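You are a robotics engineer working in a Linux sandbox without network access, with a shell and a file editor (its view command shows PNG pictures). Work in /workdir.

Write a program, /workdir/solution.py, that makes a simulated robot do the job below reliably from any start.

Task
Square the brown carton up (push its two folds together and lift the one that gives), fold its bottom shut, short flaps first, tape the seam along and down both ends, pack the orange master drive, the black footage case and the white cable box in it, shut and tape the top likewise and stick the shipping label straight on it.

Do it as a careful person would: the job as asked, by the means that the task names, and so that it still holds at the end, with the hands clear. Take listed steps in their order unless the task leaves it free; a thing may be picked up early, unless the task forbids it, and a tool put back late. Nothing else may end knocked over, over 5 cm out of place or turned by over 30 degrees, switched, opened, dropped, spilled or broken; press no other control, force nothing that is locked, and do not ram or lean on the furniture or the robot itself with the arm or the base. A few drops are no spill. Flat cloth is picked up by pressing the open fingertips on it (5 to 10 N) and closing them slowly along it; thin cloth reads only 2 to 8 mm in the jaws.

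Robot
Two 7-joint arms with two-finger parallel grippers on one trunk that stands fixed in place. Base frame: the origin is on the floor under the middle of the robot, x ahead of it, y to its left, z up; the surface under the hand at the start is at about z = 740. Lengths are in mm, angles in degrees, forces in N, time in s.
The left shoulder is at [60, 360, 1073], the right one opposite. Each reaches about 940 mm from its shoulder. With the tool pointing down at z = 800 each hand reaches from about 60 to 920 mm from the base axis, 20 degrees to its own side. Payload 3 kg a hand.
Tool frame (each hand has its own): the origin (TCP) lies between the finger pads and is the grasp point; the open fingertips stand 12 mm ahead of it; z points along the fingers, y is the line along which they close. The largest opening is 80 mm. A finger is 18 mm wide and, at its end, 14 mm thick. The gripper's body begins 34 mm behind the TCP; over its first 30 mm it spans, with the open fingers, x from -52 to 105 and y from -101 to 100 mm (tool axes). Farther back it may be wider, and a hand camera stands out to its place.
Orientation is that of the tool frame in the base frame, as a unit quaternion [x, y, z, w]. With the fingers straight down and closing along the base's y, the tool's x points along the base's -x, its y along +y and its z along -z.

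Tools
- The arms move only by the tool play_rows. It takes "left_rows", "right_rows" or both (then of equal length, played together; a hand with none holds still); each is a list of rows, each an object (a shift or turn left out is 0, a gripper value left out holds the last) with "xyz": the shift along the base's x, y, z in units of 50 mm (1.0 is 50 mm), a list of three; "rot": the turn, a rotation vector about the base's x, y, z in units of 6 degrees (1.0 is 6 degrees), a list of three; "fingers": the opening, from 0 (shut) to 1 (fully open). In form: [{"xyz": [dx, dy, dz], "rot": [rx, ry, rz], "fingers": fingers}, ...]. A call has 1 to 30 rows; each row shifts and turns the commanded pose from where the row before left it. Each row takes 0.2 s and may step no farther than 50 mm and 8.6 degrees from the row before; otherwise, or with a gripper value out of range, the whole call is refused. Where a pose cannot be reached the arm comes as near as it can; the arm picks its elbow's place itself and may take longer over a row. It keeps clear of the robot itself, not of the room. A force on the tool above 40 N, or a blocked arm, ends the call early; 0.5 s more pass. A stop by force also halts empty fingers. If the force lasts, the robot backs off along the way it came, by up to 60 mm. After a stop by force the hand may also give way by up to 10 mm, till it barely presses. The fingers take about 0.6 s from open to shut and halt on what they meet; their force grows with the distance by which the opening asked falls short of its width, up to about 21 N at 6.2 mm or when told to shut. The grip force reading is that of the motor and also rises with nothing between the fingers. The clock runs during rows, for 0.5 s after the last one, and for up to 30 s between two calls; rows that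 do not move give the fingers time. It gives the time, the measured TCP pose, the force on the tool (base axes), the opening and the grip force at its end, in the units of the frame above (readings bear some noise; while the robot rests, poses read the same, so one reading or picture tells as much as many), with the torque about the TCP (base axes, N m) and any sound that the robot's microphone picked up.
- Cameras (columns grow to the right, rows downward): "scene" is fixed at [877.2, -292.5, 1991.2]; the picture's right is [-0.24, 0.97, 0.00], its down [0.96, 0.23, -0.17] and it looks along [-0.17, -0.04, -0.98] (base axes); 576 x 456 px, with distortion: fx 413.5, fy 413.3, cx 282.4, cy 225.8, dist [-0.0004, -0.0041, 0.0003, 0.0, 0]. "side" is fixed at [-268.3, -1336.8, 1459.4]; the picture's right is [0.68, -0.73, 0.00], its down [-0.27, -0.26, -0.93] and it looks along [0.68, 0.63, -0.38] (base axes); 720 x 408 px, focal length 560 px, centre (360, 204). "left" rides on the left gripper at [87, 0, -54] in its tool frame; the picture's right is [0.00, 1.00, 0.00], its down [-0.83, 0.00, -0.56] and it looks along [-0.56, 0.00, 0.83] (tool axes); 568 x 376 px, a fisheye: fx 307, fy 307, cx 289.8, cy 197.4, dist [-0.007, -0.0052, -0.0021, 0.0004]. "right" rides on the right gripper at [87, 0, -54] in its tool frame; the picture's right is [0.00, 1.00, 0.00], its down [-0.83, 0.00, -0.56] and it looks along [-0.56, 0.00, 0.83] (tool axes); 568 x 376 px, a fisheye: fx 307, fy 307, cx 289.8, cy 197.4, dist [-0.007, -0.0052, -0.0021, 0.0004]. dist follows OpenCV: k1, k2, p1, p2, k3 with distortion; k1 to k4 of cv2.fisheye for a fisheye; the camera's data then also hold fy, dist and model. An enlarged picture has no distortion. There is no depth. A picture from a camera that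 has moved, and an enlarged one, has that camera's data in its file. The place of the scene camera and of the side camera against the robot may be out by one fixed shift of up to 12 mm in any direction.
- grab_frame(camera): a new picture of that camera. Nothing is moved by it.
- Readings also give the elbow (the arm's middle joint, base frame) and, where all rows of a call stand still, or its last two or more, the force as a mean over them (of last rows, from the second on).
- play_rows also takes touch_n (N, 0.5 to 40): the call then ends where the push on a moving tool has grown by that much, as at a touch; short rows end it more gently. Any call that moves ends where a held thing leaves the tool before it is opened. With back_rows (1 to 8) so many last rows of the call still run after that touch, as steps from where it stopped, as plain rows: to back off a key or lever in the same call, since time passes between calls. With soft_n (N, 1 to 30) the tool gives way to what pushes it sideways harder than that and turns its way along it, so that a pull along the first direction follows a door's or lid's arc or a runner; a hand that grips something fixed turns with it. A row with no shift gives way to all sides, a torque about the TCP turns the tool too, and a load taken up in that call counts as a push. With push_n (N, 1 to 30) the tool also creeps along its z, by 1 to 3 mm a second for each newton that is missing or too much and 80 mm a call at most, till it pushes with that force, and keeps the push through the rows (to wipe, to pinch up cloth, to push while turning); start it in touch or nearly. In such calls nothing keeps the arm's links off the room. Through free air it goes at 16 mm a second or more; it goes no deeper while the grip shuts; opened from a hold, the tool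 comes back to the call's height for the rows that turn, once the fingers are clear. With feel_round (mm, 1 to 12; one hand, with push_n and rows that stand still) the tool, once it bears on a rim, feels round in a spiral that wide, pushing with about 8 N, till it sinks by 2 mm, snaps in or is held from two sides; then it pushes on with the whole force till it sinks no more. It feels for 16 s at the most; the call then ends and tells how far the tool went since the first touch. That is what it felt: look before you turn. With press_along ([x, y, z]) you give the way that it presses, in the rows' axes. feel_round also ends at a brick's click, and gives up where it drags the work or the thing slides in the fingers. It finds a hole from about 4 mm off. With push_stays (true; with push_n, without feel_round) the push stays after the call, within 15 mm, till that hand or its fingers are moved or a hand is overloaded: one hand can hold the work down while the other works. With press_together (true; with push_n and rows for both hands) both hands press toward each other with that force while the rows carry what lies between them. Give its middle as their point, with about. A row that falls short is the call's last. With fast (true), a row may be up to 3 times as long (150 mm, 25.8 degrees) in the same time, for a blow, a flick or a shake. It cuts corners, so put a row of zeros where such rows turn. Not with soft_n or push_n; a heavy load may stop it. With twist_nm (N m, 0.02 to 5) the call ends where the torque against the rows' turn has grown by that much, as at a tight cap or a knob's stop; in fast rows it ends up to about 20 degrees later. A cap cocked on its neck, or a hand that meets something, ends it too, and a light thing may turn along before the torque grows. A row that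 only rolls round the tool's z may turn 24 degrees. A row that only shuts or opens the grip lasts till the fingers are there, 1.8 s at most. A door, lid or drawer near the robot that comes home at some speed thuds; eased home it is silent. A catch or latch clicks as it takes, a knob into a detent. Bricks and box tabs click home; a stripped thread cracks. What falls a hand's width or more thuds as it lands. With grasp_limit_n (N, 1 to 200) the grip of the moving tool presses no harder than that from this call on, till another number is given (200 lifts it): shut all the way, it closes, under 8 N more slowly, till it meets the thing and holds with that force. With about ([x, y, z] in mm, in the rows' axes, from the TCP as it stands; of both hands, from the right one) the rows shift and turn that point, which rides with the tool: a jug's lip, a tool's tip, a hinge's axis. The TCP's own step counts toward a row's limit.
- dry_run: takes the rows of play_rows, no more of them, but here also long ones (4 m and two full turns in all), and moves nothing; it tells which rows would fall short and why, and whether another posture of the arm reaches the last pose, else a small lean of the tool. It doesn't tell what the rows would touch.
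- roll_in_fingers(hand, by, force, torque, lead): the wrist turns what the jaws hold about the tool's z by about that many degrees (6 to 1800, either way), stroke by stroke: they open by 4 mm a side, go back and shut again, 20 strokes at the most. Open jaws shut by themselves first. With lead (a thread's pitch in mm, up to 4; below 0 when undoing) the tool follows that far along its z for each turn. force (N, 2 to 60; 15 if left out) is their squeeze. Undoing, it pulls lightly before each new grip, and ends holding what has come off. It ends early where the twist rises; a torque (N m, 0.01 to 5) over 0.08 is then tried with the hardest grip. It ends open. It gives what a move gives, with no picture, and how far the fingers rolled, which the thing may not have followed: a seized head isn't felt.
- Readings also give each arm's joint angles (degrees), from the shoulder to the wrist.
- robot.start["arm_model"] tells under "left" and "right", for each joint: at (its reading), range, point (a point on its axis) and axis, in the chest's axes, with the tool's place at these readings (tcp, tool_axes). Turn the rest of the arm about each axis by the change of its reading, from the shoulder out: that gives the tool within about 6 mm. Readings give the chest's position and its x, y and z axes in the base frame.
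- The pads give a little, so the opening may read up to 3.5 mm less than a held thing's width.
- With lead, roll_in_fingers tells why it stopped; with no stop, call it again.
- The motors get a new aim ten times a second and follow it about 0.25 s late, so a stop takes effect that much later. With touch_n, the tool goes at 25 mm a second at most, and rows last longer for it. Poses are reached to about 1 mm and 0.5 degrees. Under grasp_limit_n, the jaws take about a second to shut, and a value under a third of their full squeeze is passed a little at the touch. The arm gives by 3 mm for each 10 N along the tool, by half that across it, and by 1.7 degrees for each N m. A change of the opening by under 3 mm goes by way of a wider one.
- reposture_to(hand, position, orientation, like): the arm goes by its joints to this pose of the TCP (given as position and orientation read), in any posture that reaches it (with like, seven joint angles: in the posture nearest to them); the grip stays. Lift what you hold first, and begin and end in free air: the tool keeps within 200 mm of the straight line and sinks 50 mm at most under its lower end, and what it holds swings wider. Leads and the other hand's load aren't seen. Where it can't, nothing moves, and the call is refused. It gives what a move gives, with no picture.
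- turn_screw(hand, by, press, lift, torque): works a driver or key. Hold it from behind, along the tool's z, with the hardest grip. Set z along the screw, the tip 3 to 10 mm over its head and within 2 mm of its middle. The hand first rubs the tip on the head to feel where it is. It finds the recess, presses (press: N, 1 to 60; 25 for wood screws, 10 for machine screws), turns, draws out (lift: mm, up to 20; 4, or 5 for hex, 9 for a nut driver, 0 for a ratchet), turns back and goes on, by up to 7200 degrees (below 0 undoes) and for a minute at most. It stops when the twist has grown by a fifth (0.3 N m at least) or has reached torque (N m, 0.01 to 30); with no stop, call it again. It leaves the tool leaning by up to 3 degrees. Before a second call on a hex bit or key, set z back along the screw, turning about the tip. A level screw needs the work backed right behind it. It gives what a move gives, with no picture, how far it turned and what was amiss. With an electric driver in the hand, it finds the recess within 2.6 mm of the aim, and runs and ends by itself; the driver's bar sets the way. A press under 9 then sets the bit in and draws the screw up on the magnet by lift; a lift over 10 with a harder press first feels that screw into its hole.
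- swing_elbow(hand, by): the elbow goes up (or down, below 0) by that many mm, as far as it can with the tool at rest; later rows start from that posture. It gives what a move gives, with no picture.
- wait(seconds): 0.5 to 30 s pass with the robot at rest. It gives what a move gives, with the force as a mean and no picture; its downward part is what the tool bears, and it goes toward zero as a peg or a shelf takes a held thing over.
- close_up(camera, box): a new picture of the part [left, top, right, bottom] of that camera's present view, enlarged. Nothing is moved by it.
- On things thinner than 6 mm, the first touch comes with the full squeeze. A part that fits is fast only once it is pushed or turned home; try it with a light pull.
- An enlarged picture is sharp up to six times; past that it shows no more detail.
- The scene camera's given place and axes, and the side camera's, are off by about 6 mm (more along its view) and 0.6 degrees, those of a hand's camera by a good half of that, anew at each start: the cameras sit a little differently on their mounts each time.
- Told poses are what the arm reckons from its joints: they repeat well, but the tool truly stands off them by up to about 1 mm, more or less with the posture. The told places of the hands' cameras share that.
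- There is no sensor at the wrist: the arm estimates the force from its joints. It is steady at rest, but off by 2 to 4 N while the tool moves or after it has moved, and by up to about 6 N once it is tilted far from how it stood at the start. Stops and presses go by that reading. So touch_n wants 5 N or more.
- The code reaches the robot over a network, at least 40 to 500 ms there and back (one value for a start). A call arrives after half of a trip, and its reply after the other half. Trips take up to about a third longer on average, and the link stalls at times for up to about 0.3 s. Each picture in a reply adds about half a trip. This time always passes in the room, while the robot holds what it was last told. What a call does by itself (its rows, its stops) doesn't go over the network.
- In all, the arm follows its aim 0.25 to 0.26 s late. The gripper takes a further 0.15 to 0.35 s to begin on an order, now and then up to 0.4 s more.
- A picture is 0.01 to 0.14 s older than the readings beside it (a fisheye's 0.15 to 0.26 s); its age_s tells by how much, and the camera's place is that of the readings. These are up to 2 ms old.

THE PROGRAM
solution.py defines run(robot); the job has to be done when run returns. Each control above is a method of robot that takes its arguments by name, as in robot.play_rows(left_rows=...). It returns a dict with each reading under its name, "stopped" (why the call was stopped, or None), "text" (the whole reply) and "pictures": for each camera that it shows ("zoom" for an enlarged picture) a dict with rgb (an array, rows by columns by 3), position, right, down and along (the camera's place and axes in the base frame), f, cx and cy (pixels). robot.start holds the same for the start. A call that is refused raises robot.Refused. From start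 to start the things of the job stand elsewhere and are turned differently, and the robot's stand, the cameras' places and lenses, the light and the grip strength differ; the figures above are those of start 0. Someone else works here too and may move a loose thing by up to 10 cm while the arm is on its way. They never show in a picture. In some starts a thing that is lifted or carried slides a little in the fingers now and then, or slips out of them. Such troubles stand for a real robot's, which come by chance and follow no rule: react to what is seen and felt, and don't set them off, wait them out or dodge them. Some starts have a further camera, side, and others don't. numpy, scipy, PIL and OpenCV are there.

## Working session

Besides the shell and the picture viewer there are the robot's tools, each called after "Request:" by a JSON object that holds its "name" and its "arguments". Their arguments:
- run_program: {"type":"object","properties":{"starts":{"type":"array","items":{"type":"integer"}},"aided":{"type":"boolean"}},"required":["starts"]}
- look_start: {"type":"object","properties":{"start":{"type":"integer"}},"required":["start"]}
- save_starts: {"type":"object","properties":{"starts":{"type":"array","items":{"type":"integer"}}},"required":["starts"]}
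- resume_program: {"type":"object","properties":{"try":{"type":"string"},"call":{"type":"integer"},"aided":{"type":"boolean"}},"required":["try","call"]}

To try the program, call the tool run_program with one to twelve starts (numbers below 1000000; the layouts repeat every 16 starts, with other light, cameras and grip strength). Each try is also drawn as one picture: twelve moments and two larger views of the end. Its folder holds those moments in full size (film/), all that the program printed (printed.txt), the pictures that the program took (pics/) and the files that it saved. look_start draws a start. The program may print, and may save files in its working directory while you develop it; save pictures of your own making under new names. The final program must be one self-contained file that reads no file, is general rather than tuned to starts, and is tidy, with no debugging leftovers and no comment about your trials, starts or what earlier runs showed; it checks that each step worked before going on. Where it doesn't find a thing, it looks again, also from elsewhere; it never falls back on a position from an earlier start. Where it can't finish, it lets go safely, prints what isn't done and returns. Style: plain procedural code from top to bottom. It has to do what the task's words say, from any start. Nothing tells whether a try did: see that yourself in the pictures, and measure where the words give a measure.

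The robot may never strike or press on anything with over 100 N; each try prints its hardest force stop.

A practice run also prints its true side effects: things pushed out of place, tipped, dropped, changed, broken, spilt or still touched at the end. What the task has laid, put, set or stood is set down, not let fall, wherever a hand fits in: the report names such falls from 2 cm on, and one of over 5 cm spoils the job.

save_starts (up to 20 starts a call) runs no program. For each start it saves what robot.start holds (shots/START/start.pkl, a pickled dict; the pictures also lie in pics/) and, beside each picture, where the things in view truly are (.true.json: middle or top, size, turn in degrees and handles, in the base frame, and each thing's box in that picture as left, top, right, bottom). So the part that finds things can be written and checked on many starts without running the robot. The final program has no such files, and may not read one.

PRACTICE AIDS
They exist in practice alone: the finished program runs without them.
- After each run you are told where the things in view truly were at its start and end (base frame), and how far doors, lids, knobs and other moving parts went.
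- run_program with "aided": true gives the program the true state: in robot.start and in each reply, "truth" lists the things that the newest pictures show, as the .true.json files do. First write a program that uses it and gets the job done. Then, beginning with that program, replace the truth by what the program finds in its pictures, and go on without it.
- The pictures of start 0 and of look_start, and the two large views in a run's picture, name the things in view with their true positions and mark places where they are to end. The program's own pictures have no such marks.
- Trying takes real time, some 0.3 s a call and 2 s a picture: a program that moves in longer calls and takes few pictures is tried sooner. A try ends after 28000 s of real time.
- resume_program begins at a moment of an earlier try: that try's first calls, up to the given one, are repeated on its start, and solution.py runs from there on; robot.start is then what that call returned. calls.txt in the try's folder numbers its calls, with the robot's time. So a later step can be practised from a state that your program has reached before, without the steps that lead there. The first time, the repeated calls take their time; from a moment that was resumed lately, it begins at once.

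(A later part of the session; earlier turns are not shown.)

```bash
        move(*(hands(angle, gap=0) for angle in (75, 60, 40)), step=10)
    leave_sideways()


def fold_shut(middle, pinch, times):
    spot = work_spot()
    find_carton(standing_shape(middle), 0)
    if abs(wrap(state['carton'][2] - spot[2] + 90, 180)) > 15:
        slide_carton(middle, spot - (0, 0, 90))
        find_carton(standing_shape(middle), 0)
    fold_short_flaps(middle, pinch, times)
    find_carton(standing_shape(middle, 88), 0)
    slide_carton(middle, spot)
    find_carton(standing_shape(middle, 88), 0)
    fold_long_flaps(middle)


def fold_bottom():
    fold_shut(ON_FLAPS, 20, 1)


def fold_top():
    fold_shut(ON_BOTTOM, 44, 6)

E
cat > f_tape.py <<'E'

# ---------------------------------------------------------------- taping

def gun_rest():
    return pose_at(state['gun'], GUN_Z * Z, DOWN)


def gun_pose(spot, x, z, lean, y=0):
    """The right hand's pose that has the roller at (x, y, z) of the spot and the handle leaning toward the robot."""
    axes = rot(Y, -lean) @ np.column_stack([-Z, X, -Y])
    return pose_at(spot, vec(x, y, z) - axes @ ROLLER, axes @ DOWN)


def take_gun():
    move(gate('right'), {'right': moved(gun_rest(), 200 * Z)}, {'right': moved(gun_rest(), 50 * Z)}, grip=60)
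    check_undisturbed(state['gun'], 160)
    go('right', gun_rest(), step=12)
    fingers(0, 'right')
    note('gun', 'r')  #D
    require(17 < opening('right') < 27, 'the tape gun is not in the hand')
    state['held']['right'] = gun_rest()
    shift('right', 330 * Z, step=30)


def return_gun():
    reposture('right', moved(gun_rest(), 300 * Z), (-17, 19, -11, 121, 6, 40, -42))
    go('right', moved(gun_rest(), 15 * Z), step=30)
    touch('right', -15 * Z, step=1.5)
    fingers(60, 'right')
    del state['held']['right']
    shift('right', 200 * Z)


def tape_seam(middle):
    """Holds the long flaps shut with the left hand, and rolls tape up the far end, along the seam and down the near end."""
    find_carton(standing_shape(middle, 90, 55), 0)
    find_gun(overview())
    spot, top, end = lengthwise(), middle + LONG_CREASE + CARD / 2, HALF_LONG + CARD
    on_both = pose_at(spot, *by_tips(vec(-70, 0, top + 4.5), rot(Y, -30) @ DOWN))
    on_one = pose_at(spot, *by_tips(vec(0, 68, top + 6.4), rot(X, -45) @ rot(Z, -90) @ DOWN))

    def roller(*stages, **options):
        return go('right', *(gun_pose(spot, x, top + z, *rest) for x, z, *rest in stages), **options)

    move(gate('left'), {'left': moved(on_both, 130 * Z)}, step=49, grip=60)
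    go('left', moved(on_both, 70 * Z))
    go('left', moved(on_both, -6 * Z), step=6)
    note('held', 'l', q=True)  #D
    take_gun()
    roller((-50, 30, 0, -220), (end + 45, 0, 0, -130), (end + 45, -55, 0), (end + 22, -55, 0), step=30, turn=6)
    note('far', q=True)  #D
    state['heard'] = ''
    roller((end - 1, -55, 0), step=2)
    note('pressed')  #D
    roller((end - 1, -5, 0), (end, 6, 0), (end - 6, 11, 0), (end - 20, 11, 0), step=4)
    note('corner')  #D
    roller((10, 11, 10), step=6)
    note('mid')  #D
    go('left', moved(on_both, 40 * Z), moved(on_both, rot(Z, spot[2]) @ (-20, 90, 50)), moved(on_one, 25 * Z), step=25)
    go('left', moved(on_one, -4 * Z), step=3)
    note('side')  #D
    roller((-50, 11, 30), (8 - end, 11, 55), step=6, turn=3)
    note('near', q=True)  #D
    roller((1 - end, 9, 57), (-end - 1, 4, 60), (-end - 1.5, -4, 60), (-end - 1.5, -58, 60), step=4)
    note('down')  #D
    roller((-end - 8, -58, 50), (-end - 8, -58, 35), step=5, turn=2)
    note('cut')  #D
    roller((-end - 50, -58, 35), step=6)
    roller((-end - 55, 40, 28), (-100, 30, 0, -220), step=30, turn=6)
    laid, cut = state['heard'].count('rip'), 'snap' in state['heard']
    dbg('rips', laid, cut)  #D
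    shift('left', vec(0, 40, 100))
    return_gun()
    require(laid >= 12 and cut, 'the tape did not run')


def tape_bottom():
    tape_seam(ON_FLAPS)


def tape_top():
    tape_seam(ON_BOTTOM)

E
cat > g_pack.py <<'E'

# ---------------------------------------------------------------- packing

def item_grasp(name, spot, blocks):
    """The better of the two grasps across an item's width, and the room that it leaves the hand."""
    _, width, height = ITEMS[name]['size']
    options = []
    for yaw in wrap(spot[2] + 60, 180) - 60 + np.array([0, 180, -180]):
        if -165 < yaw < 80:
            pose = pose_at((*spot[:2], yaw), (12, 0, ground(spot) + height - 1), DOWN)
            options.append((min(clearance(hand_points(pose, width + 18), blocks), 15), pose))
    return max(options, key=lambda option: option[0])


def drag_item(name, keep_off):
    """Presses on an item with the shut fingers and slides it to the nearest place where there is room to grasp it."""
    start, (length, width, height) = state['items'][name], ITEMS[name]['size']
    blocks = obstacles(name) + [block for block in keep_off if block[3] > LABEL_Z]

    def press(spot, yaw, lean):
        return by_tips(at(spot, (ground(spot) + height + 9 * abs(sin(lean))) * Z), rot(Z, yaw) @ rot(Y, lean) @ DOWN)

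    def room(end):
        way = np.linspace(start, end, 5)[1:]
        if ground(end) > ground(start) + 1 or not on_table(rim_points(end, length, width) - 15 * X).all():
            return -99
        return min(item_grasp(name, end, blocks)[0], clearance(rim_points(end, length, width), keep_off + blocks) - 5,
                   *(clearance(rim_points(spot, length, width), blocks) + 10 for spot in way), 15)

    ends = [start + (distance * cos(angle), distance * sin(angle), 0) for distance in range(25, 180, 15) for angle in range(0, 360, 20)]
    end = max(ends, key=room)
    yaw, lean = max(((yaw, lean) for lean in (0, -12, 20, 35) for yaw in (0, -30, 30, -60, -90, 60, -120, -150)),
                    key=lambda how: min(15, *(clearance(hand_points(press(spot, *how), 0), blocks) for spot in np.linspace(start, end, 3))))
    dbg('drag', name, start, end, round(room(end)), yaw, lean)  #D
    move(gate('left'), {'left': moved(press(start, yaw, lean), 200 * Z)}, {'left': moved(press(start, yaw, lean), 70 * Z)}, grip=0)
    check_item(name)
    go('left', moved(press(start, yaw, lean), 7 * Z), step=12)
    require(touch('left', -14 * Z, step=0.8, push=5), f'the {name} was not felt')
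    level = (measured('left')[0][2] - press(start, yaw, lean)[0][2] - 1.5) * Z
    go('left', *(moved(press(spot, yaw, lean), level) for spot in np.linspace(start, end, 5)), step=8)
    note('dragged', 'l')  #D
    shift('left', 200 * Z)
    state['items'][name] = end


def make_room(keep_off, grasped=None):
    """Slides aside one item that lies on the blocks, or the one to be grasped if it is hemmed in. Tells if it did."""
    for name, spot in state['items'].items():
        in_the_way = clearance(rim_points(spot, *ITEMS[name]['size'][:2]), keep_off) < 3
        if in_the_way or name == grasped and item_grasp(name, spot, obstacles(name) + keep_off)[0] < 4:
            drag_item(name, keep_off)
            return True
    return False


def check_item(name):
    """Raises unless the left hand's camera shows the item where it was found."""
    spot = state['items'][name]
    view = hand_view('left')
    seen, contrast = search_item(name, view, at(spot, ground(spot) * Z), 60)
    seen = fit_item(name, view, seen, ground(spot))[0]
    dbg('hand sees', seen - spot, round(contrast, 2))  #D
    require(contrast > 0.1 and np.linalg.norm(seen[:2] - spot[:2]) < 12 and abs(wrap(seen[2] - spot[2], 180)) < 8,
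            f'the {name} was moved meanwhile')


def carton_block(spot):
    return spot, 2 * (HALF_LONG + CARD), 2 * (HALF_SHORT + CARD), ON_BOTTOM + LONG_CREASE + FLAP


def packing_spot():
    """A spot on the mat that is within the left hand's reach and as clear of the other things as can be."""
    def merit(spot):
        room = min(clearance(rim_points(step, *carton_block(step)[1:3]), obstacles()) for step in np.linspace(work_spot(), spot, 3))
        return min(room, 70) - 3 * max(np.linalg.norm(spot[:2] - SHOULDER['left']) - 750, 0) - np.linalg.norm(spot - work_spot()) / 20

    return max((vec(*at(state['mat'], (x, y, 0))[:2], 25) for x in range(-75, 70, 15) for y in range(-30, 120, 15)), key=merit)


def inside_pose(spot, x, z, tilt=0):
    """The left hand in the open carton, its fingers closing along the long walls and pointing ahead by the tilt."""
    return pose_at(spot, (x, -29, z), rot(Y, -tilt) @ rot(Z, -90) @ DOWN)


def pack_item(name, x, tilt):
    """Sets an item on the carton's floor. The hand fills the carton, so it reaches the ends only when tilted."""
    _, width, height = ITEMS[name]['size']
    for _ in range(3):
        find_carton(standing_shape(ON_BOTTOM), 0)
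        view = overview()
        for other in state['items']:
            find_item(other, view)
        if not make_room([carton_block(state['carton'])], name):
            break
    spot = lengthwise()
    grasp = item_grasp(name, state['items'][name], obstacles(name) + [carton_block(spot)])[1]
    above = (vec(*grasp[0][:2], 1000), grasp[1])
    move(gate('left'), {'left': above}, {'left': moved(grasp, 80 * Z)}, grip=width + 18)
    check_item(name)
    go('left', grasp, step=12)
    fingers(0, 'left')
    note('item', 'l')  #D
    require(abs(opening('left') - width + 2) < 5, f'the {name} is not in the hand')
    state['held']['left'] = grasp
    floor = MAT + (2 * CARD if tilt else CARD)
    level = floor + width / 2 * abs(sin(tilt)) + (height - 1) * cos(tilt)
    go('left', above, inside_pose(spot, x, 1000, tilt), step=30, turn=6)
    note('over', 'l', q=True)  #D
    go('left', inside_pose(spot, x, level + 10, tilt), step=8)
    note('low', 'l', q=True)  #D
    touch('left', -12 * Z, step=1)
    note('down', 'l')  #D
    fingers(width + 9, 'left')
    del state['held']['left'], state['items'][name]
    go('left', inside_pose(spot, x, level + 30, tilt), step=5)
    hand_view('left'); note('released', 'l')  #D
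    go('left', inside_pose(spot, x, 1000, tilt), step=12)


def pack_drive():
    find_carton(standing_shape(ON_BOTTOM), 0)
    target = packing_spot()
    if np.abs(lengthwise() - target).max() > 15:
        slide_carton(ON_BOTTOM, target)
    pack_item('orange master drive', 39, 25)


def pack_case():
    pack_item('black footage case', -36, -22)


def part_items():
    """Opens the fingers between the two packed items, to make room for the third."""
    find_carton(standing_shape(ON_BOTTOM), 0)
    spot = lengthwise()
    move(gate('left'), {'left': inside_pose(spot, 0, 1000)}, step=49, grip=0)
    go('left', inside_pose(spot, 0, MAT + 55), step=12)
    go('left', inside_pose(spot, 0, MAT + 27), step=3)
    for width in (25, 50, 68):
        fingers(width, 'left')
    hand_view('left'); note('parted', 'l')  #D
    fingers(55, 'left')
    go('left', inside_pose(spot, 0, 1000), step=12)


def pack_cable_box():
    pack_item('white cable box', 0, 0)

E
cat > h_label.py <<'E'

# ---------------------------------------------------------------- labelling

def stick_label():
    find_carton(standing_shape(ON_BOTTOM, 90, 90), 0)

E
cat > z_run.py <<'E'

# ---------------------------------------------------------------- the job

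def look_round():
    park()
    find_mat()
    calibrate()
    park()
    find_mat()


STEPS = [
    ('look round', look_round),
    ('square the carton up', square_up),
    ('stand the carton bottom up', stand_bottom_up),
    ('fold the bottom shut', fold_bottom),
    ('tape the bottom', tape_bottom),
    ('turn the carton over', turn_over),
    ('pack the orange master drive', pack_drive),
    ('pack the black footage case', pack_case),
    ('make room in the carton', part_items),
    ('pack the white cable box', pack_cable_box),
    ('fold the top shut', fold_top),
    ('tape the top', tape_top),
    ('stick the label on', stick_label),
]


def run(robot):
    state.update(robot=robot, reply=robot.start, heard='', correction=np.zeros(6), items=dict.fromkeys(ITEMS), held={})
    state['aim'] = {hand: measured(hand) for hand in SIDE}
    for number, (name, step) in enumerate(STEPS):
        if not dbg_step(number, name): continue  #D
        step()
E
sed -i "s/^SIDE = {'left': 1, 'right': -1}/SIDE = {'left': 1, 'right': -1}\nSHOULDER = {'left': (60, 360), 'right': (60, -360)}/" a_base.py
cat > dbg.py <<'E'


# ================= development aids
import pickle, os, time
np.set_printoptions(precision=1, suppress=True, linewidth=220)
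D = {'truth': {}, 'fresh': set(), 'base': 0, 'n': 0, 'fits': 0, 't0': time.time()}
def fm(v, n=0): return ','.join(f'{x:.{n}f}' for x in v)
def dbg(*a):
    with open('log.txt', 'a') as f: print(*a, file=f)
def dbg_reply(control, r):
    D['n'] += 1
    if r.get('truth'):
        D['fresh'] = {t['name'] for t in r['truth']}
        for t in r['truth']: D['truth'][t['name']] = t
    extra = {k: v for k, v in r.items() if not k.startswith(('left_', 'right_', 'chest', 'left joints', 'right joints', 'stop')) and k not in ('text', 'time', 'truth', 'pictures') and not (k == 'heard' and not v.replace('rip', '').strip(', '))}
    if extra and control not in ('grab_frame', 'close_up'): dbg(f"   [{D['n']}] extra", str(extra)[:230])
    if r.get('stopped') and 'changed by as much' not in r['stopped']: dbg(f"   [{D['n']}] STOP", r['stopped'][:120])
def tstr():
    T = D['truth']
    s = ' '.join(''.join(w[0] for w in n.split()[2:4]) + f"{T[n]['now']:.0f}" for n in sorted(D['fresh']) if 'now' in T[n] and 'carton' in n and abs(T[n]['now']) > 2.5 and n.split()[2:] not in (['back', 'wall'], ['left', 'wall']))
    return s
def note(tag, hands='lr', q=False):
    r = state['reply']; out = f"[{D['n']}] {tag}"
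    for h in hands:
        h = {'l': 'left', 'r': 'right'}[h]
        p, R = measured(h); e = Rotation.from_matrix(R @ state['aim'][h][1].T).magnitude() * 57.3; d = p - state['aim'][h][0]
        out += f" |{h[0]} {fm(p)}" + (f" d{fm(d)}" if np.abs(d).max() > 1.5 else '') + (f" e{e:.1f}" if e > .8 else '') + f" F{fm(force(h))}" + (f" o{opening(h):.0f}" if 0.5 < opening(h) < 79 else '')
        if q: out += ' q' + fm(r[h + '_joint angles'])
    n = state['heard'].count('rip')
    dbg(out, tstr(), f'rip{n}' if n and 'right' in state['held'] else '')
def dbg_fit(view, shape, v, c):
    im = np.ascontiguousarray(view['rgb'][..., ::-1])
    for p in shape(*v[3:]): cv2.polylines(im, [(cv2.convexHull(project(view, at(v, p)).astype(np.float32)) * 16).astype(np.int32)], True, (255, 255, 0), 1, cv2.LINE_AA, 4)
    cv2.putText(im, f"{D['n']} {c:.2f}", (5, 25), 0, .8, (255, 0, 255), 2)
    cv2.imwrite(f"fit{D['n']:03d}.jpg", im); D['view'] = view
def true_carton():
    T = D['truth']; F = D['fresh']
    for a, b in (('brown carton', 'brown carton back wall'), ('brown carton left wall', 'brown carton right wall')):
        if a in F and b in F: return (np.array(T[a]['centre']) + T[b]['centre']) / 2
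def dbg_carton(fit, c):
    t = true_carton(); T = D['truth']
    pickle.dump((D['view'], fit, {k: T[k] for k in D['fresh']}, state['mat']), open(f"carton{D['n']:03d}.pkl", 'wb'))
    s = f" err {fm(fit[:2] - t[:2], 1)} z{t[2]:.0f}" if t is not None else ''
    if 'brown carton' in D['fresh']: s += f" yaw {T['brown carton']['yaw']}"
    for n in ITEMS:
        if n in D['fresh'] and n not in state['items']: s += f" {n[:2]}:{fm(within(fit, T[n]['centre']))}/{wrap(T[n]['yaw'] - fit[2], 180):.0f}"
    dbg(f"[{D['n']}] carton {fm(fit, 1)} c{c:.2f}" + s, tstr())
def dbg_step(number, name):
    if RESUME and not D.get('resumed'):
        if number < RESUME[1]: return False
        saved, n = pickle.load(open(f'/workdir/runs/{RESUME[0]}/state{number}.pkl', 'rb'))
        state.update(saved); D['n'] = n; D['resumed'] = True
    if number > LAST + 1: return False
    pickle.dump(({k: v for k, v in state.items() if k != 'robot'}, D['n']), open(f'state{number}.pkl', 'wb'))
    dbg(f"== {number} {name} [call {D['n']}] t={state['reply'].get('time')} real={time.time() - D['t0']:.0f}")
    return number <= LAST
E
cat > ../mk.sh <<'E'
#!/bin/bash
# mk.sh final | mk.sh LAST [run step] : builds solution.py
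cd /workdir/src
if [ "$1" = final ]; then cat [a-z]_*.py | grep -v '#D$' > ../solution.py
else (cat [a-z]_*.py dbg.py; echo "LAST = ${1:-99}"; [ -n "$2" ] && echo "RESUME = ('$2', $3)" || echo "RESUME = None"; [ -f extra.py ] && cat extra.py) > ../solution.py
[ -n "$2" ] && grep "^== $3 " ../runs/$2/log.txt
fi; python3 -m py_compile ../solution.py
E
chmod +x ../mk.sh; ../mk.sh 99
cat > ../tools/mock.py <<'E'
"""runs the steps on a kinematic stand-in: finds python errors and reach problems"""
import sys,os,pickle; sys.path.insert(0,'/workdir/tools')
import kin, layouts
os.makedirs('/tmp/mock',exist_ok=True); os.chdir('/tmp/mock')
exec(open('/workdir/solution.py').read())
class Robot:
    class Refused(Exception): pass
    def __init__(s):
        s.q={h:kin.A[h]['at'].copy() for h in SIDE}; s.c={h:kin.fk(h,s.q[h]) for h in SIDE}; s.o=dict.fromkeys(SIDE,80); s.t=0; s.start=s.reply(); s.said=set()
    def reply(s):
        r={'stopped':None,'time':round(s.t)}
        for h in SIDE: r.update({h+'_position':s.c[h][0],h+'_orientation':Rotation.from_matrix(s.c[h][1]).as_quat(),h+'_wrist_force':[0,0,0],h+'_wrist_torque':[0,0,0],h+'_opening':s.o[h],h+'_joint angles':s.q[h]})
        return r
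    def bad(s,h,what):
        f=sys._getframe()
        while f.f_code.co_name in('bad','play_rows','reposture_to','call','move','go','shift','touch','reposture','roller','fingers'): f=f.f_back
        k=(h,f.f_lineno,D['step'])
        if k not in s.said: s.said.add(k); print(f"   {D['step']} {f.f_code.co_name}:{f.f_lineno} {h} {what} at {fm(s.c[h][0])} q {fm(s.q[h])}")
    def play_rows(s,**k):
        for h in SIDE:
            for row in k.get(h+'_rows',[]):
                p,R=s.c[h]; assert np.linalg.norm(row['xyz'])<=1.0001 and np.linalg.norm(row['rot'])*6<=8.6
                s.c[h]=(p+np.array(row['xyz'])*50,Rotation.from_rotvec(np.array(row['rot'])*6,degrees=True).as_matrix()@R)
                if 'fingers' in row: s.o[h]=row['fingers']*80; assert 0<=row['fingers']<=1
                s.q[h],ok=kin.ik(h,*s.c[h],s.q[h],centre=0.15,it=8)
                if not ok: s.q[h],ok=kin.ik(h,*s.c[h],s.q[h],it=30)
                if not ok: s.bad(h,'unreachable')
        s.t+=0.7+0.2*len(k.get('left_rows') or k['right_rows']); return s.reply()
    def reposture_to(s,hand,position,orientation,like):
        s.c[hand]=(np.array(position),Rotation.from_quat(orientation).as_matrix()); s.q[hand],ok=kin.ik(hand,*s.c[hand],like,it=100); s.t+=2
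        if not ok: s.bad(hand,'no posture')
        return s.reply()
    def wait(s,seconds): return s.reply()
def require(c,t): pass
def nothing(*a,**k): pass
check_undisturbed=check_item=hand_view=find_gun=find_label=find_item=overview=nothing
def dbg(*a):
    if a[0] in('drag','spot') or VERBOSE: print('  ',*a)
def dbg_step(n,name): D['step']=n; return n in STEPSET or n==0
def survey(): park()
def find_flat_carton(): return state['carton']
_drag=drag_flat_carton
def drag_flat_carton(route): _drag(route); state['carton']=route[-1]; print('   flat drag')
def find_carton(shape,*v): park(); return v
def look_round():
    T=layouts.load(L); sp=lambda n,a:vec(*T[n]['centre'][:2],T[n]['yaw']+a); park()
    state['mat']=m=sp('green packing mat',90); state['label']=sp('shipping label',90)
    state['gun']=vec(*at(m,(-24,-371,0))[:2],11); c=sp('brown carton',0); state['carton']=vec(*at(c,(85,0,0))[:2],c[2])
    for n in ITEMS: state['items'][n]=sp(n,90)
    print(L,'work',work_spot(),'pack',packing_spot(),round(np.linalg.norm(packing_spot()[:2]-SHOULDER['left'])))
STEPS[0]=('look',look_round)
VERBOSE='-v' in sys.argv
STEPSET=eval(sys.argv[2]) if len(sys.argv)>2 else range(99)
for L in eval(sys.argv[1]):
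    r=Robot(); run(r)
print('sim time',round(r.t))
E
cd ..; time python3 tools/mock.py "[2,9,4,10]"
```

```text
15:09:12
   89 a_base.py
  107 b_motion.py
  130 c_vision.py
  213 d_find.py
  539 total
2 work [ 595.  -270.     9.5] pack [ 535. -210.   25.] 742
   1 open_carton:638 left unreachable at 555,-89,756 q 164,-85,-110,96,-85,60,-12
   1 open_carton:639 left unreachable at 555,-167,790 q 164,-92,-113,95,-77,23,-23
   1 open_carton:642 left unreachable at 555,-161,775 q 164,-93,-113,94,-80,27,-20
   3 fold_long_flaps:792 left unreachable at 578,-167,1006 q 164,-69,-98,94,-66,51,-6
   3 fold_long_flaps:795 left unreachable at 583,-201,1001 q 164,-78,-92,88,-76,58,-4
   3 fold_long_flaps:797 left unreachable at 590,-240,955 q 164,-87,-91,82,-85,59,-3
   3 leave_sideways:705 left unreachable at 586,-191,1015 q 164,-77,-92,88,-75,59,-5
   4 tape_seam:870 right unreachable at 792,-380,1115 q -34,81,69,29,22,107,88
   9 pack_item:1010 left unreachable at 557,-95,1000 q 164,-65,-95,89,-65,86,27
   9 pack_item:1012 left unreachable at 547,-236,992 q 164,-74,-91,75,-75,93,16
   9 pack_item:1014 left unreachable at 547,-236,788 q 164,-99,-90,77,-99,88,17
   9 pack_item:1016 left unreachable at 547,-236,777 q 164,-99,-91,77,-99,87,17
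   9 pack_item:1018 left unreachable at 547,-236,781 q 164,-99,-91,77,-99,87,17
   9 pack_item:1020 left unreachable at 547,-236,821 q 164,-95,-90,77,-95,89,18
   10 park:194 left unreachable at 541,-191,1007 q 164,-72,-91,80,-72,92,20
   10 fold_long_flaps:792 left unreachable at 576,-158,921 q 164,-75,-103,97,-74,45,-4
   10 fold_long_flaps:795 left unreachable at 583,-201,918 q 164,-89,-93,88,-87,57,-3
   10 fold_long_flaps:797 left unreachable at 590,-240,872 q 164,-97,-91,82,-95,58,-4
   10 leave_sideways:705 left unreachable at 586,-201,940 q 164,-87,-92,88,-85,58,-3
   11 tape_seam:870 right unreachable at 792,-380,1031 q -35,88,73,30,14,106,83
   11 tape_seam:873 right unreachable at 771,-240,973 q 18,99,73,6,24,141,94
   11 tape_seam:875 right unreachable at 750,-244,976 q -4,99,13,6,81,112,101
   11 tape_seam:877 right unreachable at 726,-248,1039 q -7,99,4,6,94,109,114
   11 tape_seam:882 right unreachable at 603,-269,1042 q -1,99,5,6,100,104,119
   11 tape_seam:884 right unreachable at 354,-311,990 q 7,99,4,6,98,95,119
   11 tape_seam:886 right unreachable at 340,-313,915 q 13,99,4,6,100,94,119
   11 tape_seam:888 right unreachable at 387,-305,957 q -11,99,12,6,106,111,119
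   11 tape_seam:889 right unreachable at 355,-310,984 q -16,99,19,6,111,117,119
9 work [ 595.  -295.     6.9] pack [ 485. -260.   25.] 752
   drag orange master drive [ 420. -108.  215.] [432.2 -39.1 215. ] 15 0 0
   1 drag_flat_carton:596 left unreachable at 601,-120,998 q 164,-67,-97,86,-67,74,6
   1 drag_flat_carton:598 left unreachable at 628,-230,800 q 164,-99,-90,69,-97,74,-8
   1 drag_flat_carton:600 left unreachable at 628,-230,777 q 164,-99,-93,68,-97,72,-8
   1 drag_flat_carton:602 left unreachable at 628,-230,753 q 164,-99,-95,68,-97,70,-8
   1 drag_flat_carton:604 left unreachable at 560,-225,793 q 164,-99,-92,78,-95,75,-22
   flat drag
   1 park:194 left unreachable at 553,-180,963 q 164,-79,-91,85,-75,79,-14
   1 open_carton:625 left unreachable at 500,-104,798 q 164,-79,-108,104,-82,62,-5
   1 open_carton:627 left unreachable at 500,-104,789 q 164,-81,-107,104,-84,63,-4
   1 open_carton:629 left unreachable at 500,-104,762 q 164,-85,-108,103,-89,64,-4
   1 open_carton:632 left unreachable at 500,-104,755 q 164,-87,-108,102,-90,64,-4
   1 open_carton:634 left unreachable at 500,-119,756 q 164,-93,-103,100,-94,69,-4
   1 open_carton:638 left unreachable at 500,-118,756 q 164,-92,-104,100,-94,68,-4
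   1 open_carton:639 left unreachable at 500,-223,790 q 164,-99,-107,94,-95,29,-9
   1 open_carton:642 left unreachable at 500,-217,775 q 164,-99,-107,94,-96,32,-8
   1 open_carton:643 left unreachable at 493,-195,808 q 164,-94,-108,101,-94,32,-6
   3 fold_long_flaps:789 left unreachable at 579,-164,1093 q 164,-53,-101,91,-44,51,-17
   3 fold_long_flaps:790 left unreachable at 579,-166,1075 q 164,-59,-99,92,-51,52,-14
   3 fold_long_flaps:792 left unreachable at 581,-178,1004 q 164,-74,-95,91,-70,55,-9
   3 fold_long_flaps:795 left unreachable at 587,-226,1001 q 164,-80,-92,83,-76,60,-7
   3 fold_long_flaps:797 left unreachable at 591,-264,955 q 164,-87,-91,79,-84,60,-6
   3 leave_sideways:705 left unreachable at 588,-216,1015 q 164,-78,-91,84,-74,60,-8
   4 tape_seam:870 right unreachable at 813,-399,1111 q -32,84,73,23,17,107,90
   4 tape_seam:873 right unreachable at 772,-273,1056 q 13,95,83,6,14,150,97
   4 tape_seam:875 right unreachable at 751,-276,1060 q 22,99,66,6,51,151,119
   4 tape_seam:877 right unreachable at 727,-279,1122 q 164,7,102,6,111,131,119
   4 tape_seam:882 right unreachable at 603,-294,1125 q 164,60,64,6,66,171,119
   4 tape_seam:884 right unreachable at 353,-324,1073 q 164,99,90,6,109,178,119
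   4 tape_seam:886 right unreachable at 338,-326,998 q 164,99,34,6,40,169,119
   4 tape_seam:888 right unreachable at 386,-320,1041 q 164,10,62,6,79,93,119
   4 tape_seam:889 right unreachable at 354,-324,1067 q 164,99,83,6,106,178,119
   6 pack_item:1010 left unreachable at 456,-126,1000 q 164,-55,-95,107,-67,76,-27
   6 pack_item:1012 left unreachable at 518,-270,992 q 164,-74,-90,85,-95,104,28
   6 pack_item:1014 left unreachable at 518,-270,791 q 164,-99,-90,86,-121,102,30
   6 pack_item:1016 left unreachable at 518,-270,780 q 164,-99,-91,86,-121,101,31
   6 pack_item:1018 left unreachable at 518,-270,785 q 164,-99,-91,86,-121,102,30
   6 pack_item:1020 left unreachable at 518,-270,824 q 164,-97,-89,87,-118,104,30
   7 park:194 left unreachable at 513,-222,1007 q 164,-70,-90,88,-91,103,32
   drag black footage case [624. 120. 207.] [630.9 159.4 207. ] 15 -60 0
   9 pack_item:1010 left unreachable at 452,-114,1000 q 164,-51,-98,105,-53,74,15
   9 pack_item:1012 left unreachable at 482,-286,992 q 164,-73,-91,80,-74,92,24
   9 pack_item:1014 left unreachable at 482,-286,788 q 164,-99,-91,81,-99,88,26
   9 pack_item:1016 left unreachable at 482,-286,777 q 164,-99,-91,81,-99,87,25
   9 pack_item:1018 left unreachable at 482,-286,781 q 164,-99,-91,81,-99,88,25
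   9 pack_item:1020 left unreachable at 482,-286,821 q 164,-96,-90,82,-96,89,26
   10 park:194 left unreachable at 480,-240,1007 q 164,-71,-91,83,-71,91,28
   10 fold_long_flaps:789 left unreachable at 579,-164,1010 q 164,-62,-103,95,-56,46,-13
   10 fold_long_flaps:790 left unreachable at 579,-166,992 q 164,-68,-101,95,-63,48,-10
   10 fold_long_flaps:792 left unreachable at 581,-178,921 q 164,-84,-97,92,-81,53,-7
   10 fold_long_flaps:795 left unreachable at 587,-226,918 q 164,-91,-92,84,-87,58,-7
   10 fold_long_flaps:797 left unreachable at 591,-264,872 q 164,-97,-91,78,-94,58,-7
   10 leave_sideways:705 left unreachable at 588,-225,940 q 164,-88,-91,84,-85,59,-7
   11 tape_seam:870 right unreachable at 813,-399,1028 q -41,92,85,37,2,100,86
4 work [ 610.  -240.    12.3] pack [ 620. -145.   25.] 754
   drag orange master drive [583.  24. 186.] [659.6  88.3 186. ] 3 0 0
   1 drag_flat_carton:596 left unreachable at 633,-85,993 q 164,-66,-100,84,-61,73,-13
   1 drag_flat_carton:598 left unreachable at 656,-159,798 q 164,-99,-91,69,-93,75,-24
   1 drag_flat_carton:600 left unreachable at 656,-159,777 q 164,-99,-93,68,-93,73,-25
   1 drag_flat_carton:602 left unreachable at 656,-159,753 q 164,-99,-95,67,-93,70,-25
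   1 drag_flat_carton:604 left unreachable at 675,-119,793 q 164,-98,-92,69,-91,74,-28
   flat drag
   1 park:194 left unreachable at 659,-75,965 q 164,-78,-93,79,-73,79,-18
   1 open_carton:638 left unreachable at 650,-45,756 q 164,-88,-109,83,-80,62,-26
   1 open_carton:639 left unreachable at 650,-123,790 q 164,-91,-112,85,-56,28,-45
   1 open_carton:642 left unreachable at 650,-117,775 q 164,-93,-112,83,-62,32,-41
   2 leave_sideways:705 right unreachable at 678,-483,1060 q -48,75,67,41,3,128,119
   3 fold_long_flaps:792 left unreachable at 593,-162,1005 q 164,-70,-98,93,-68,52,-4
   3 fold_long_flaps:795 left unreachable at 595,-172,1001 q 164,-74,-96,91,-72,54,-3
   3 fold_long_flaps:797 left unreachable at 603,-210,955 q 164,-86,-92,84,-85,59,-2
   3 leave_sideways:705 left unreachable at 598,-162,1015 q 164,-75,-93,91,-74,57,-3
   4 tape_seam:870 right unreachable at 657,-525,1119 q -32,64,40,18,-0,140,25
   4 tape_seam:873 right unreachable at 785,-202,1056 q 164,22,139,6,135,144,119
   4 tape_seam:875 right unreachable at 764,-206,1060 q 164,61,118,6,121,172,119
   4 tape_seam:877 right unreachable at 740,-212,1122 q 164,62,97,6,103,175,119
   4 tape_seam:882 right unreachable at 618,-238,1125 q 164,67,102,6,107,172,119
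   4 tape_seam:884 right unreachable at 371,-292,1073 q 164,12,130,6,139,101,119
   4 tape_seam:886 right unreachable at 357,-295,998 q 164,99,61,6,85,179,119
   4 tape_seam:888 right unreachable at 405,-285,1041 q 164,6,86,6,114,95,119
   4 tape_seam:889 right unreachable at 373,-292,1067 q 164,70,25,6,30,129,119
   drag orange master drive [659.6  88.3 186. ] [677.  186.8 186. ] 7 -30 -12
   6 pack_item:1010 left unreachable at 676,-14,1000 q 164,-68,-96,81,-83,92,28
   6 pack_item:1012 left unreachable at 668,-140,992 q 164,-77,-90,75,-102,98,9
   6 pack_item:1014 left unreachable at 668,-140,791 q 164,-99,-91,76,-124,92,12
   6 pack_item:1016 left unreachable at 668,-140,780 q 164,-99,-92,76,-124,91,12
   6 pack_item:1018 left unreachable at 668,-140,785 q 164,-99,-91,76,-124,92,12
   6 pack_item:1020 left unreachable at 668,-140,824 q 164,-97,-90,77,-121,94,11
   7 park:194 left unreachable at 652,-94,1008 q 164,-73,-90,81,-97,98,14
   7 pack_item:1010 left unreachable at 584,-62,1000 q 164,-68,-96,80,-54,92,-27
   7 pack_item:1012 left unreachable at 600,-171,992 q 164,-77,-92,64,-56,94,1
   7 pack_item:1014 left unreachable at 600,-171,791 q 164,-98,-92,64,-75,85,-1
   7 pack_item:1016 left unreachable at 600,-171,780 q 164,-99,-92,64,-75,85,-2
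   7 pack_item:1018 left unreachable at 600,-171,784 q 164,-99,-92,64,-75,85,-2
   7 pack_item:1020 left unreachable at 600,-171,824 q 164,-95,-92,65,-72,87,-1
   8 park:194 left unreachable at 590,-127,1007 q 164,-75,-92,69,-54,93,6
   9 pack_item:1010 left unreachable at 635,-42,1000 q 164,-66,-97,81,-65,87,-9
   9 pack_item:1012 left unreachable at 632,-156,992 q 164,-76,-91,68,-76,94,5
   9 pack_item:1014 left unreachable at 632,-156,788 q 164,-98,-90,70,-98,87,5
   9 pack_item:1016 left unreachable at 632,-156,777 q 164,-99,-91,70,-98,86,5
   9 pack_item:1018 left unreachable at 632,-156,781 q 164,-99,-90,70,-98,87,5
   9 pack_item:1020 left unreachable at 632,-156,821 q 164,-95,-90,71,-94,88,6
   10 park:194 left unreachable at 619,-110,1008 q 164,-73,-91,74,-73,94,10
   10 fold_long_flaps:792 left unreachable at 592,-157,922 q 164,-77,-102,94,-77,47,-2
   10 fold_long_flaps:795 left unreachable at 595,-172,918 q 164,-84,-98,91,-83,52,-1
   10 fold_long_flaps:797 left unreachable at 603,-210,872 q 164,-96,-92,83,-95,57,-2
   10 leave_sideways:705 left unreachable at 598,-171,940 q 164,-84,-95,91,-83,55,-2
   11 tape_seam:870 right unreachable at 788,-357,1035 q -31,90,79,25,8,109,85
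   11 tape_seam:873 right unreachable at 785,-202,973 q 12,99,79,6,13,130,87
   11 tape_seam:875 right unreachable at 764,-206,976 q 1,99,23,6,69,114,95
   11 tape_seam:877 right unreachable at 740,-212,1039 q -4,99,4,6,92,109,108
   11 tape_seam:882 right unreachable at 618,-238,1042 q -0,99,5,6,100,106,119
   11 tape_seam:884 right unreachable at 371,-292,990 q 9,99,4,6,99,95,119
   11 tape_seam:886 right unreachable at 357,-295,915 q 10,99,4,6,100,96,119
   11 tape_seam:888 right unreachable at 405,-285,957 q 8,99,4,6,99,96,119
   11 tape_seam:889 right unreachable at 373,-292,984 q 9,99,4,6,98,95,119
10 work [ 595.  -177.    18.9] pack [ 588. -172.   25.] 750
   drag black footage case [522. 105. -23.] [542.  139.6 -23. ] 15 0 0
   2 leave_sideways:705 right unreachable at 683,-411,1060 q -31,78,59,22,8,136,119
   3 park:194 right unreachable at 652,-427,1068 q -22,79,49,6,6,149,104
   4 tape_seam:870 right unreachable at 785,-273,1118 q -33,84,84,41,9,101,91
   5 roll:688 left unreachable at 547,-45,958 q 17,17,21,130,164,45,-64
   5 roll:693 left unreachable at 558,-92,897 q -23,61,63,120,164,45,-118
   drag orange master drive [647. 309.  13.] [659.5 330.7  13. ] 15 -30 0
   6 pack_item:1010 left unreachable at 650,-46,1000 q 164,-68,-94,85,-86,92,24
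   6 pack_item:1012 left unreachable at 641,-192,992 q 164,-77,-90,76,-102,97,8
   6 pack_item:1014 left unreachable at 641,-192,791 q 164,-99,-91,77,-124,92,10
   6 pack_item:1016 left unreachable at 641,-192,780 q 164,-99,-92,76,-124,91,11
   6 pack_item:1018 left unreachable at 641,-192,785 q 164,-99,-91,77,-124,91,10
   6 pack_item:1020 left unreachable at 641,-192,824 q 164,-97,-89,78,-122,94,10
   7 park:194 left unreachable at 629,-146,1008 q 164,-74,-90,81,-98,97,13
   7 pack_item:1010 left unreachable at 570,-216,1000 q 42,71,3,15,17,103,-25
   7 pack_item:1012 left unreachable at 570,-216,992 q 40,72,16,15,5,103,-24
   7 pack_item:1014 left unreachable at 570,-216,789 q 39,83,19,26,0,83,-28
   7 pack_item:1016 left unreachable at 570,-216,780 q 39,84,19,25,-0,82,-28
   7 pack_item:1018 left unreachable at 570,-216,784 q 38,81,20,31,-0,80,-28
   7 pack_item:1020 left unreachable at 570,-216,953 q 39,74,21,17,-0,99,-24
   9 pack_item:1010 left unreachable at 569,-94,1000 q 164,-64,-96,88,-64,85,-7
   9 pack_item:1012 left unreachable at 604,-204,992 q 164,-76,-91,69,-76,94,3
   9 pack_item:1014 left unreachable at 604,-204,788 q 164,-99,-90,71,-98,87,4
   9 pack_item:1016 left unreachable at 604,-204,777 q 164,-99,-91,70,-99,86,4
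   9 pack_item:1018 left unreachable at 604,-204,781 q 164,-99,-90,70,-99,87,4
   9 pack_item:1020 left unreachable at 604,-204,821 q 164,-95,-90,71,-95,88,4
   10 park:194 left unreachable at 594,-158,1008 q 164,-73,-91,74,-73,94,8
   10 fold_long_flaps:795 left unreachable at 586,-150,863 q 164,-81,-106,96,-88,44,10
   11 tape_seam:870 right unreachable at 785,-273,1035 q -18,92,83,12,5,114,87
sim time 756
real	0m40.482s
user	0m40.483s
sys	0m0.084s
```

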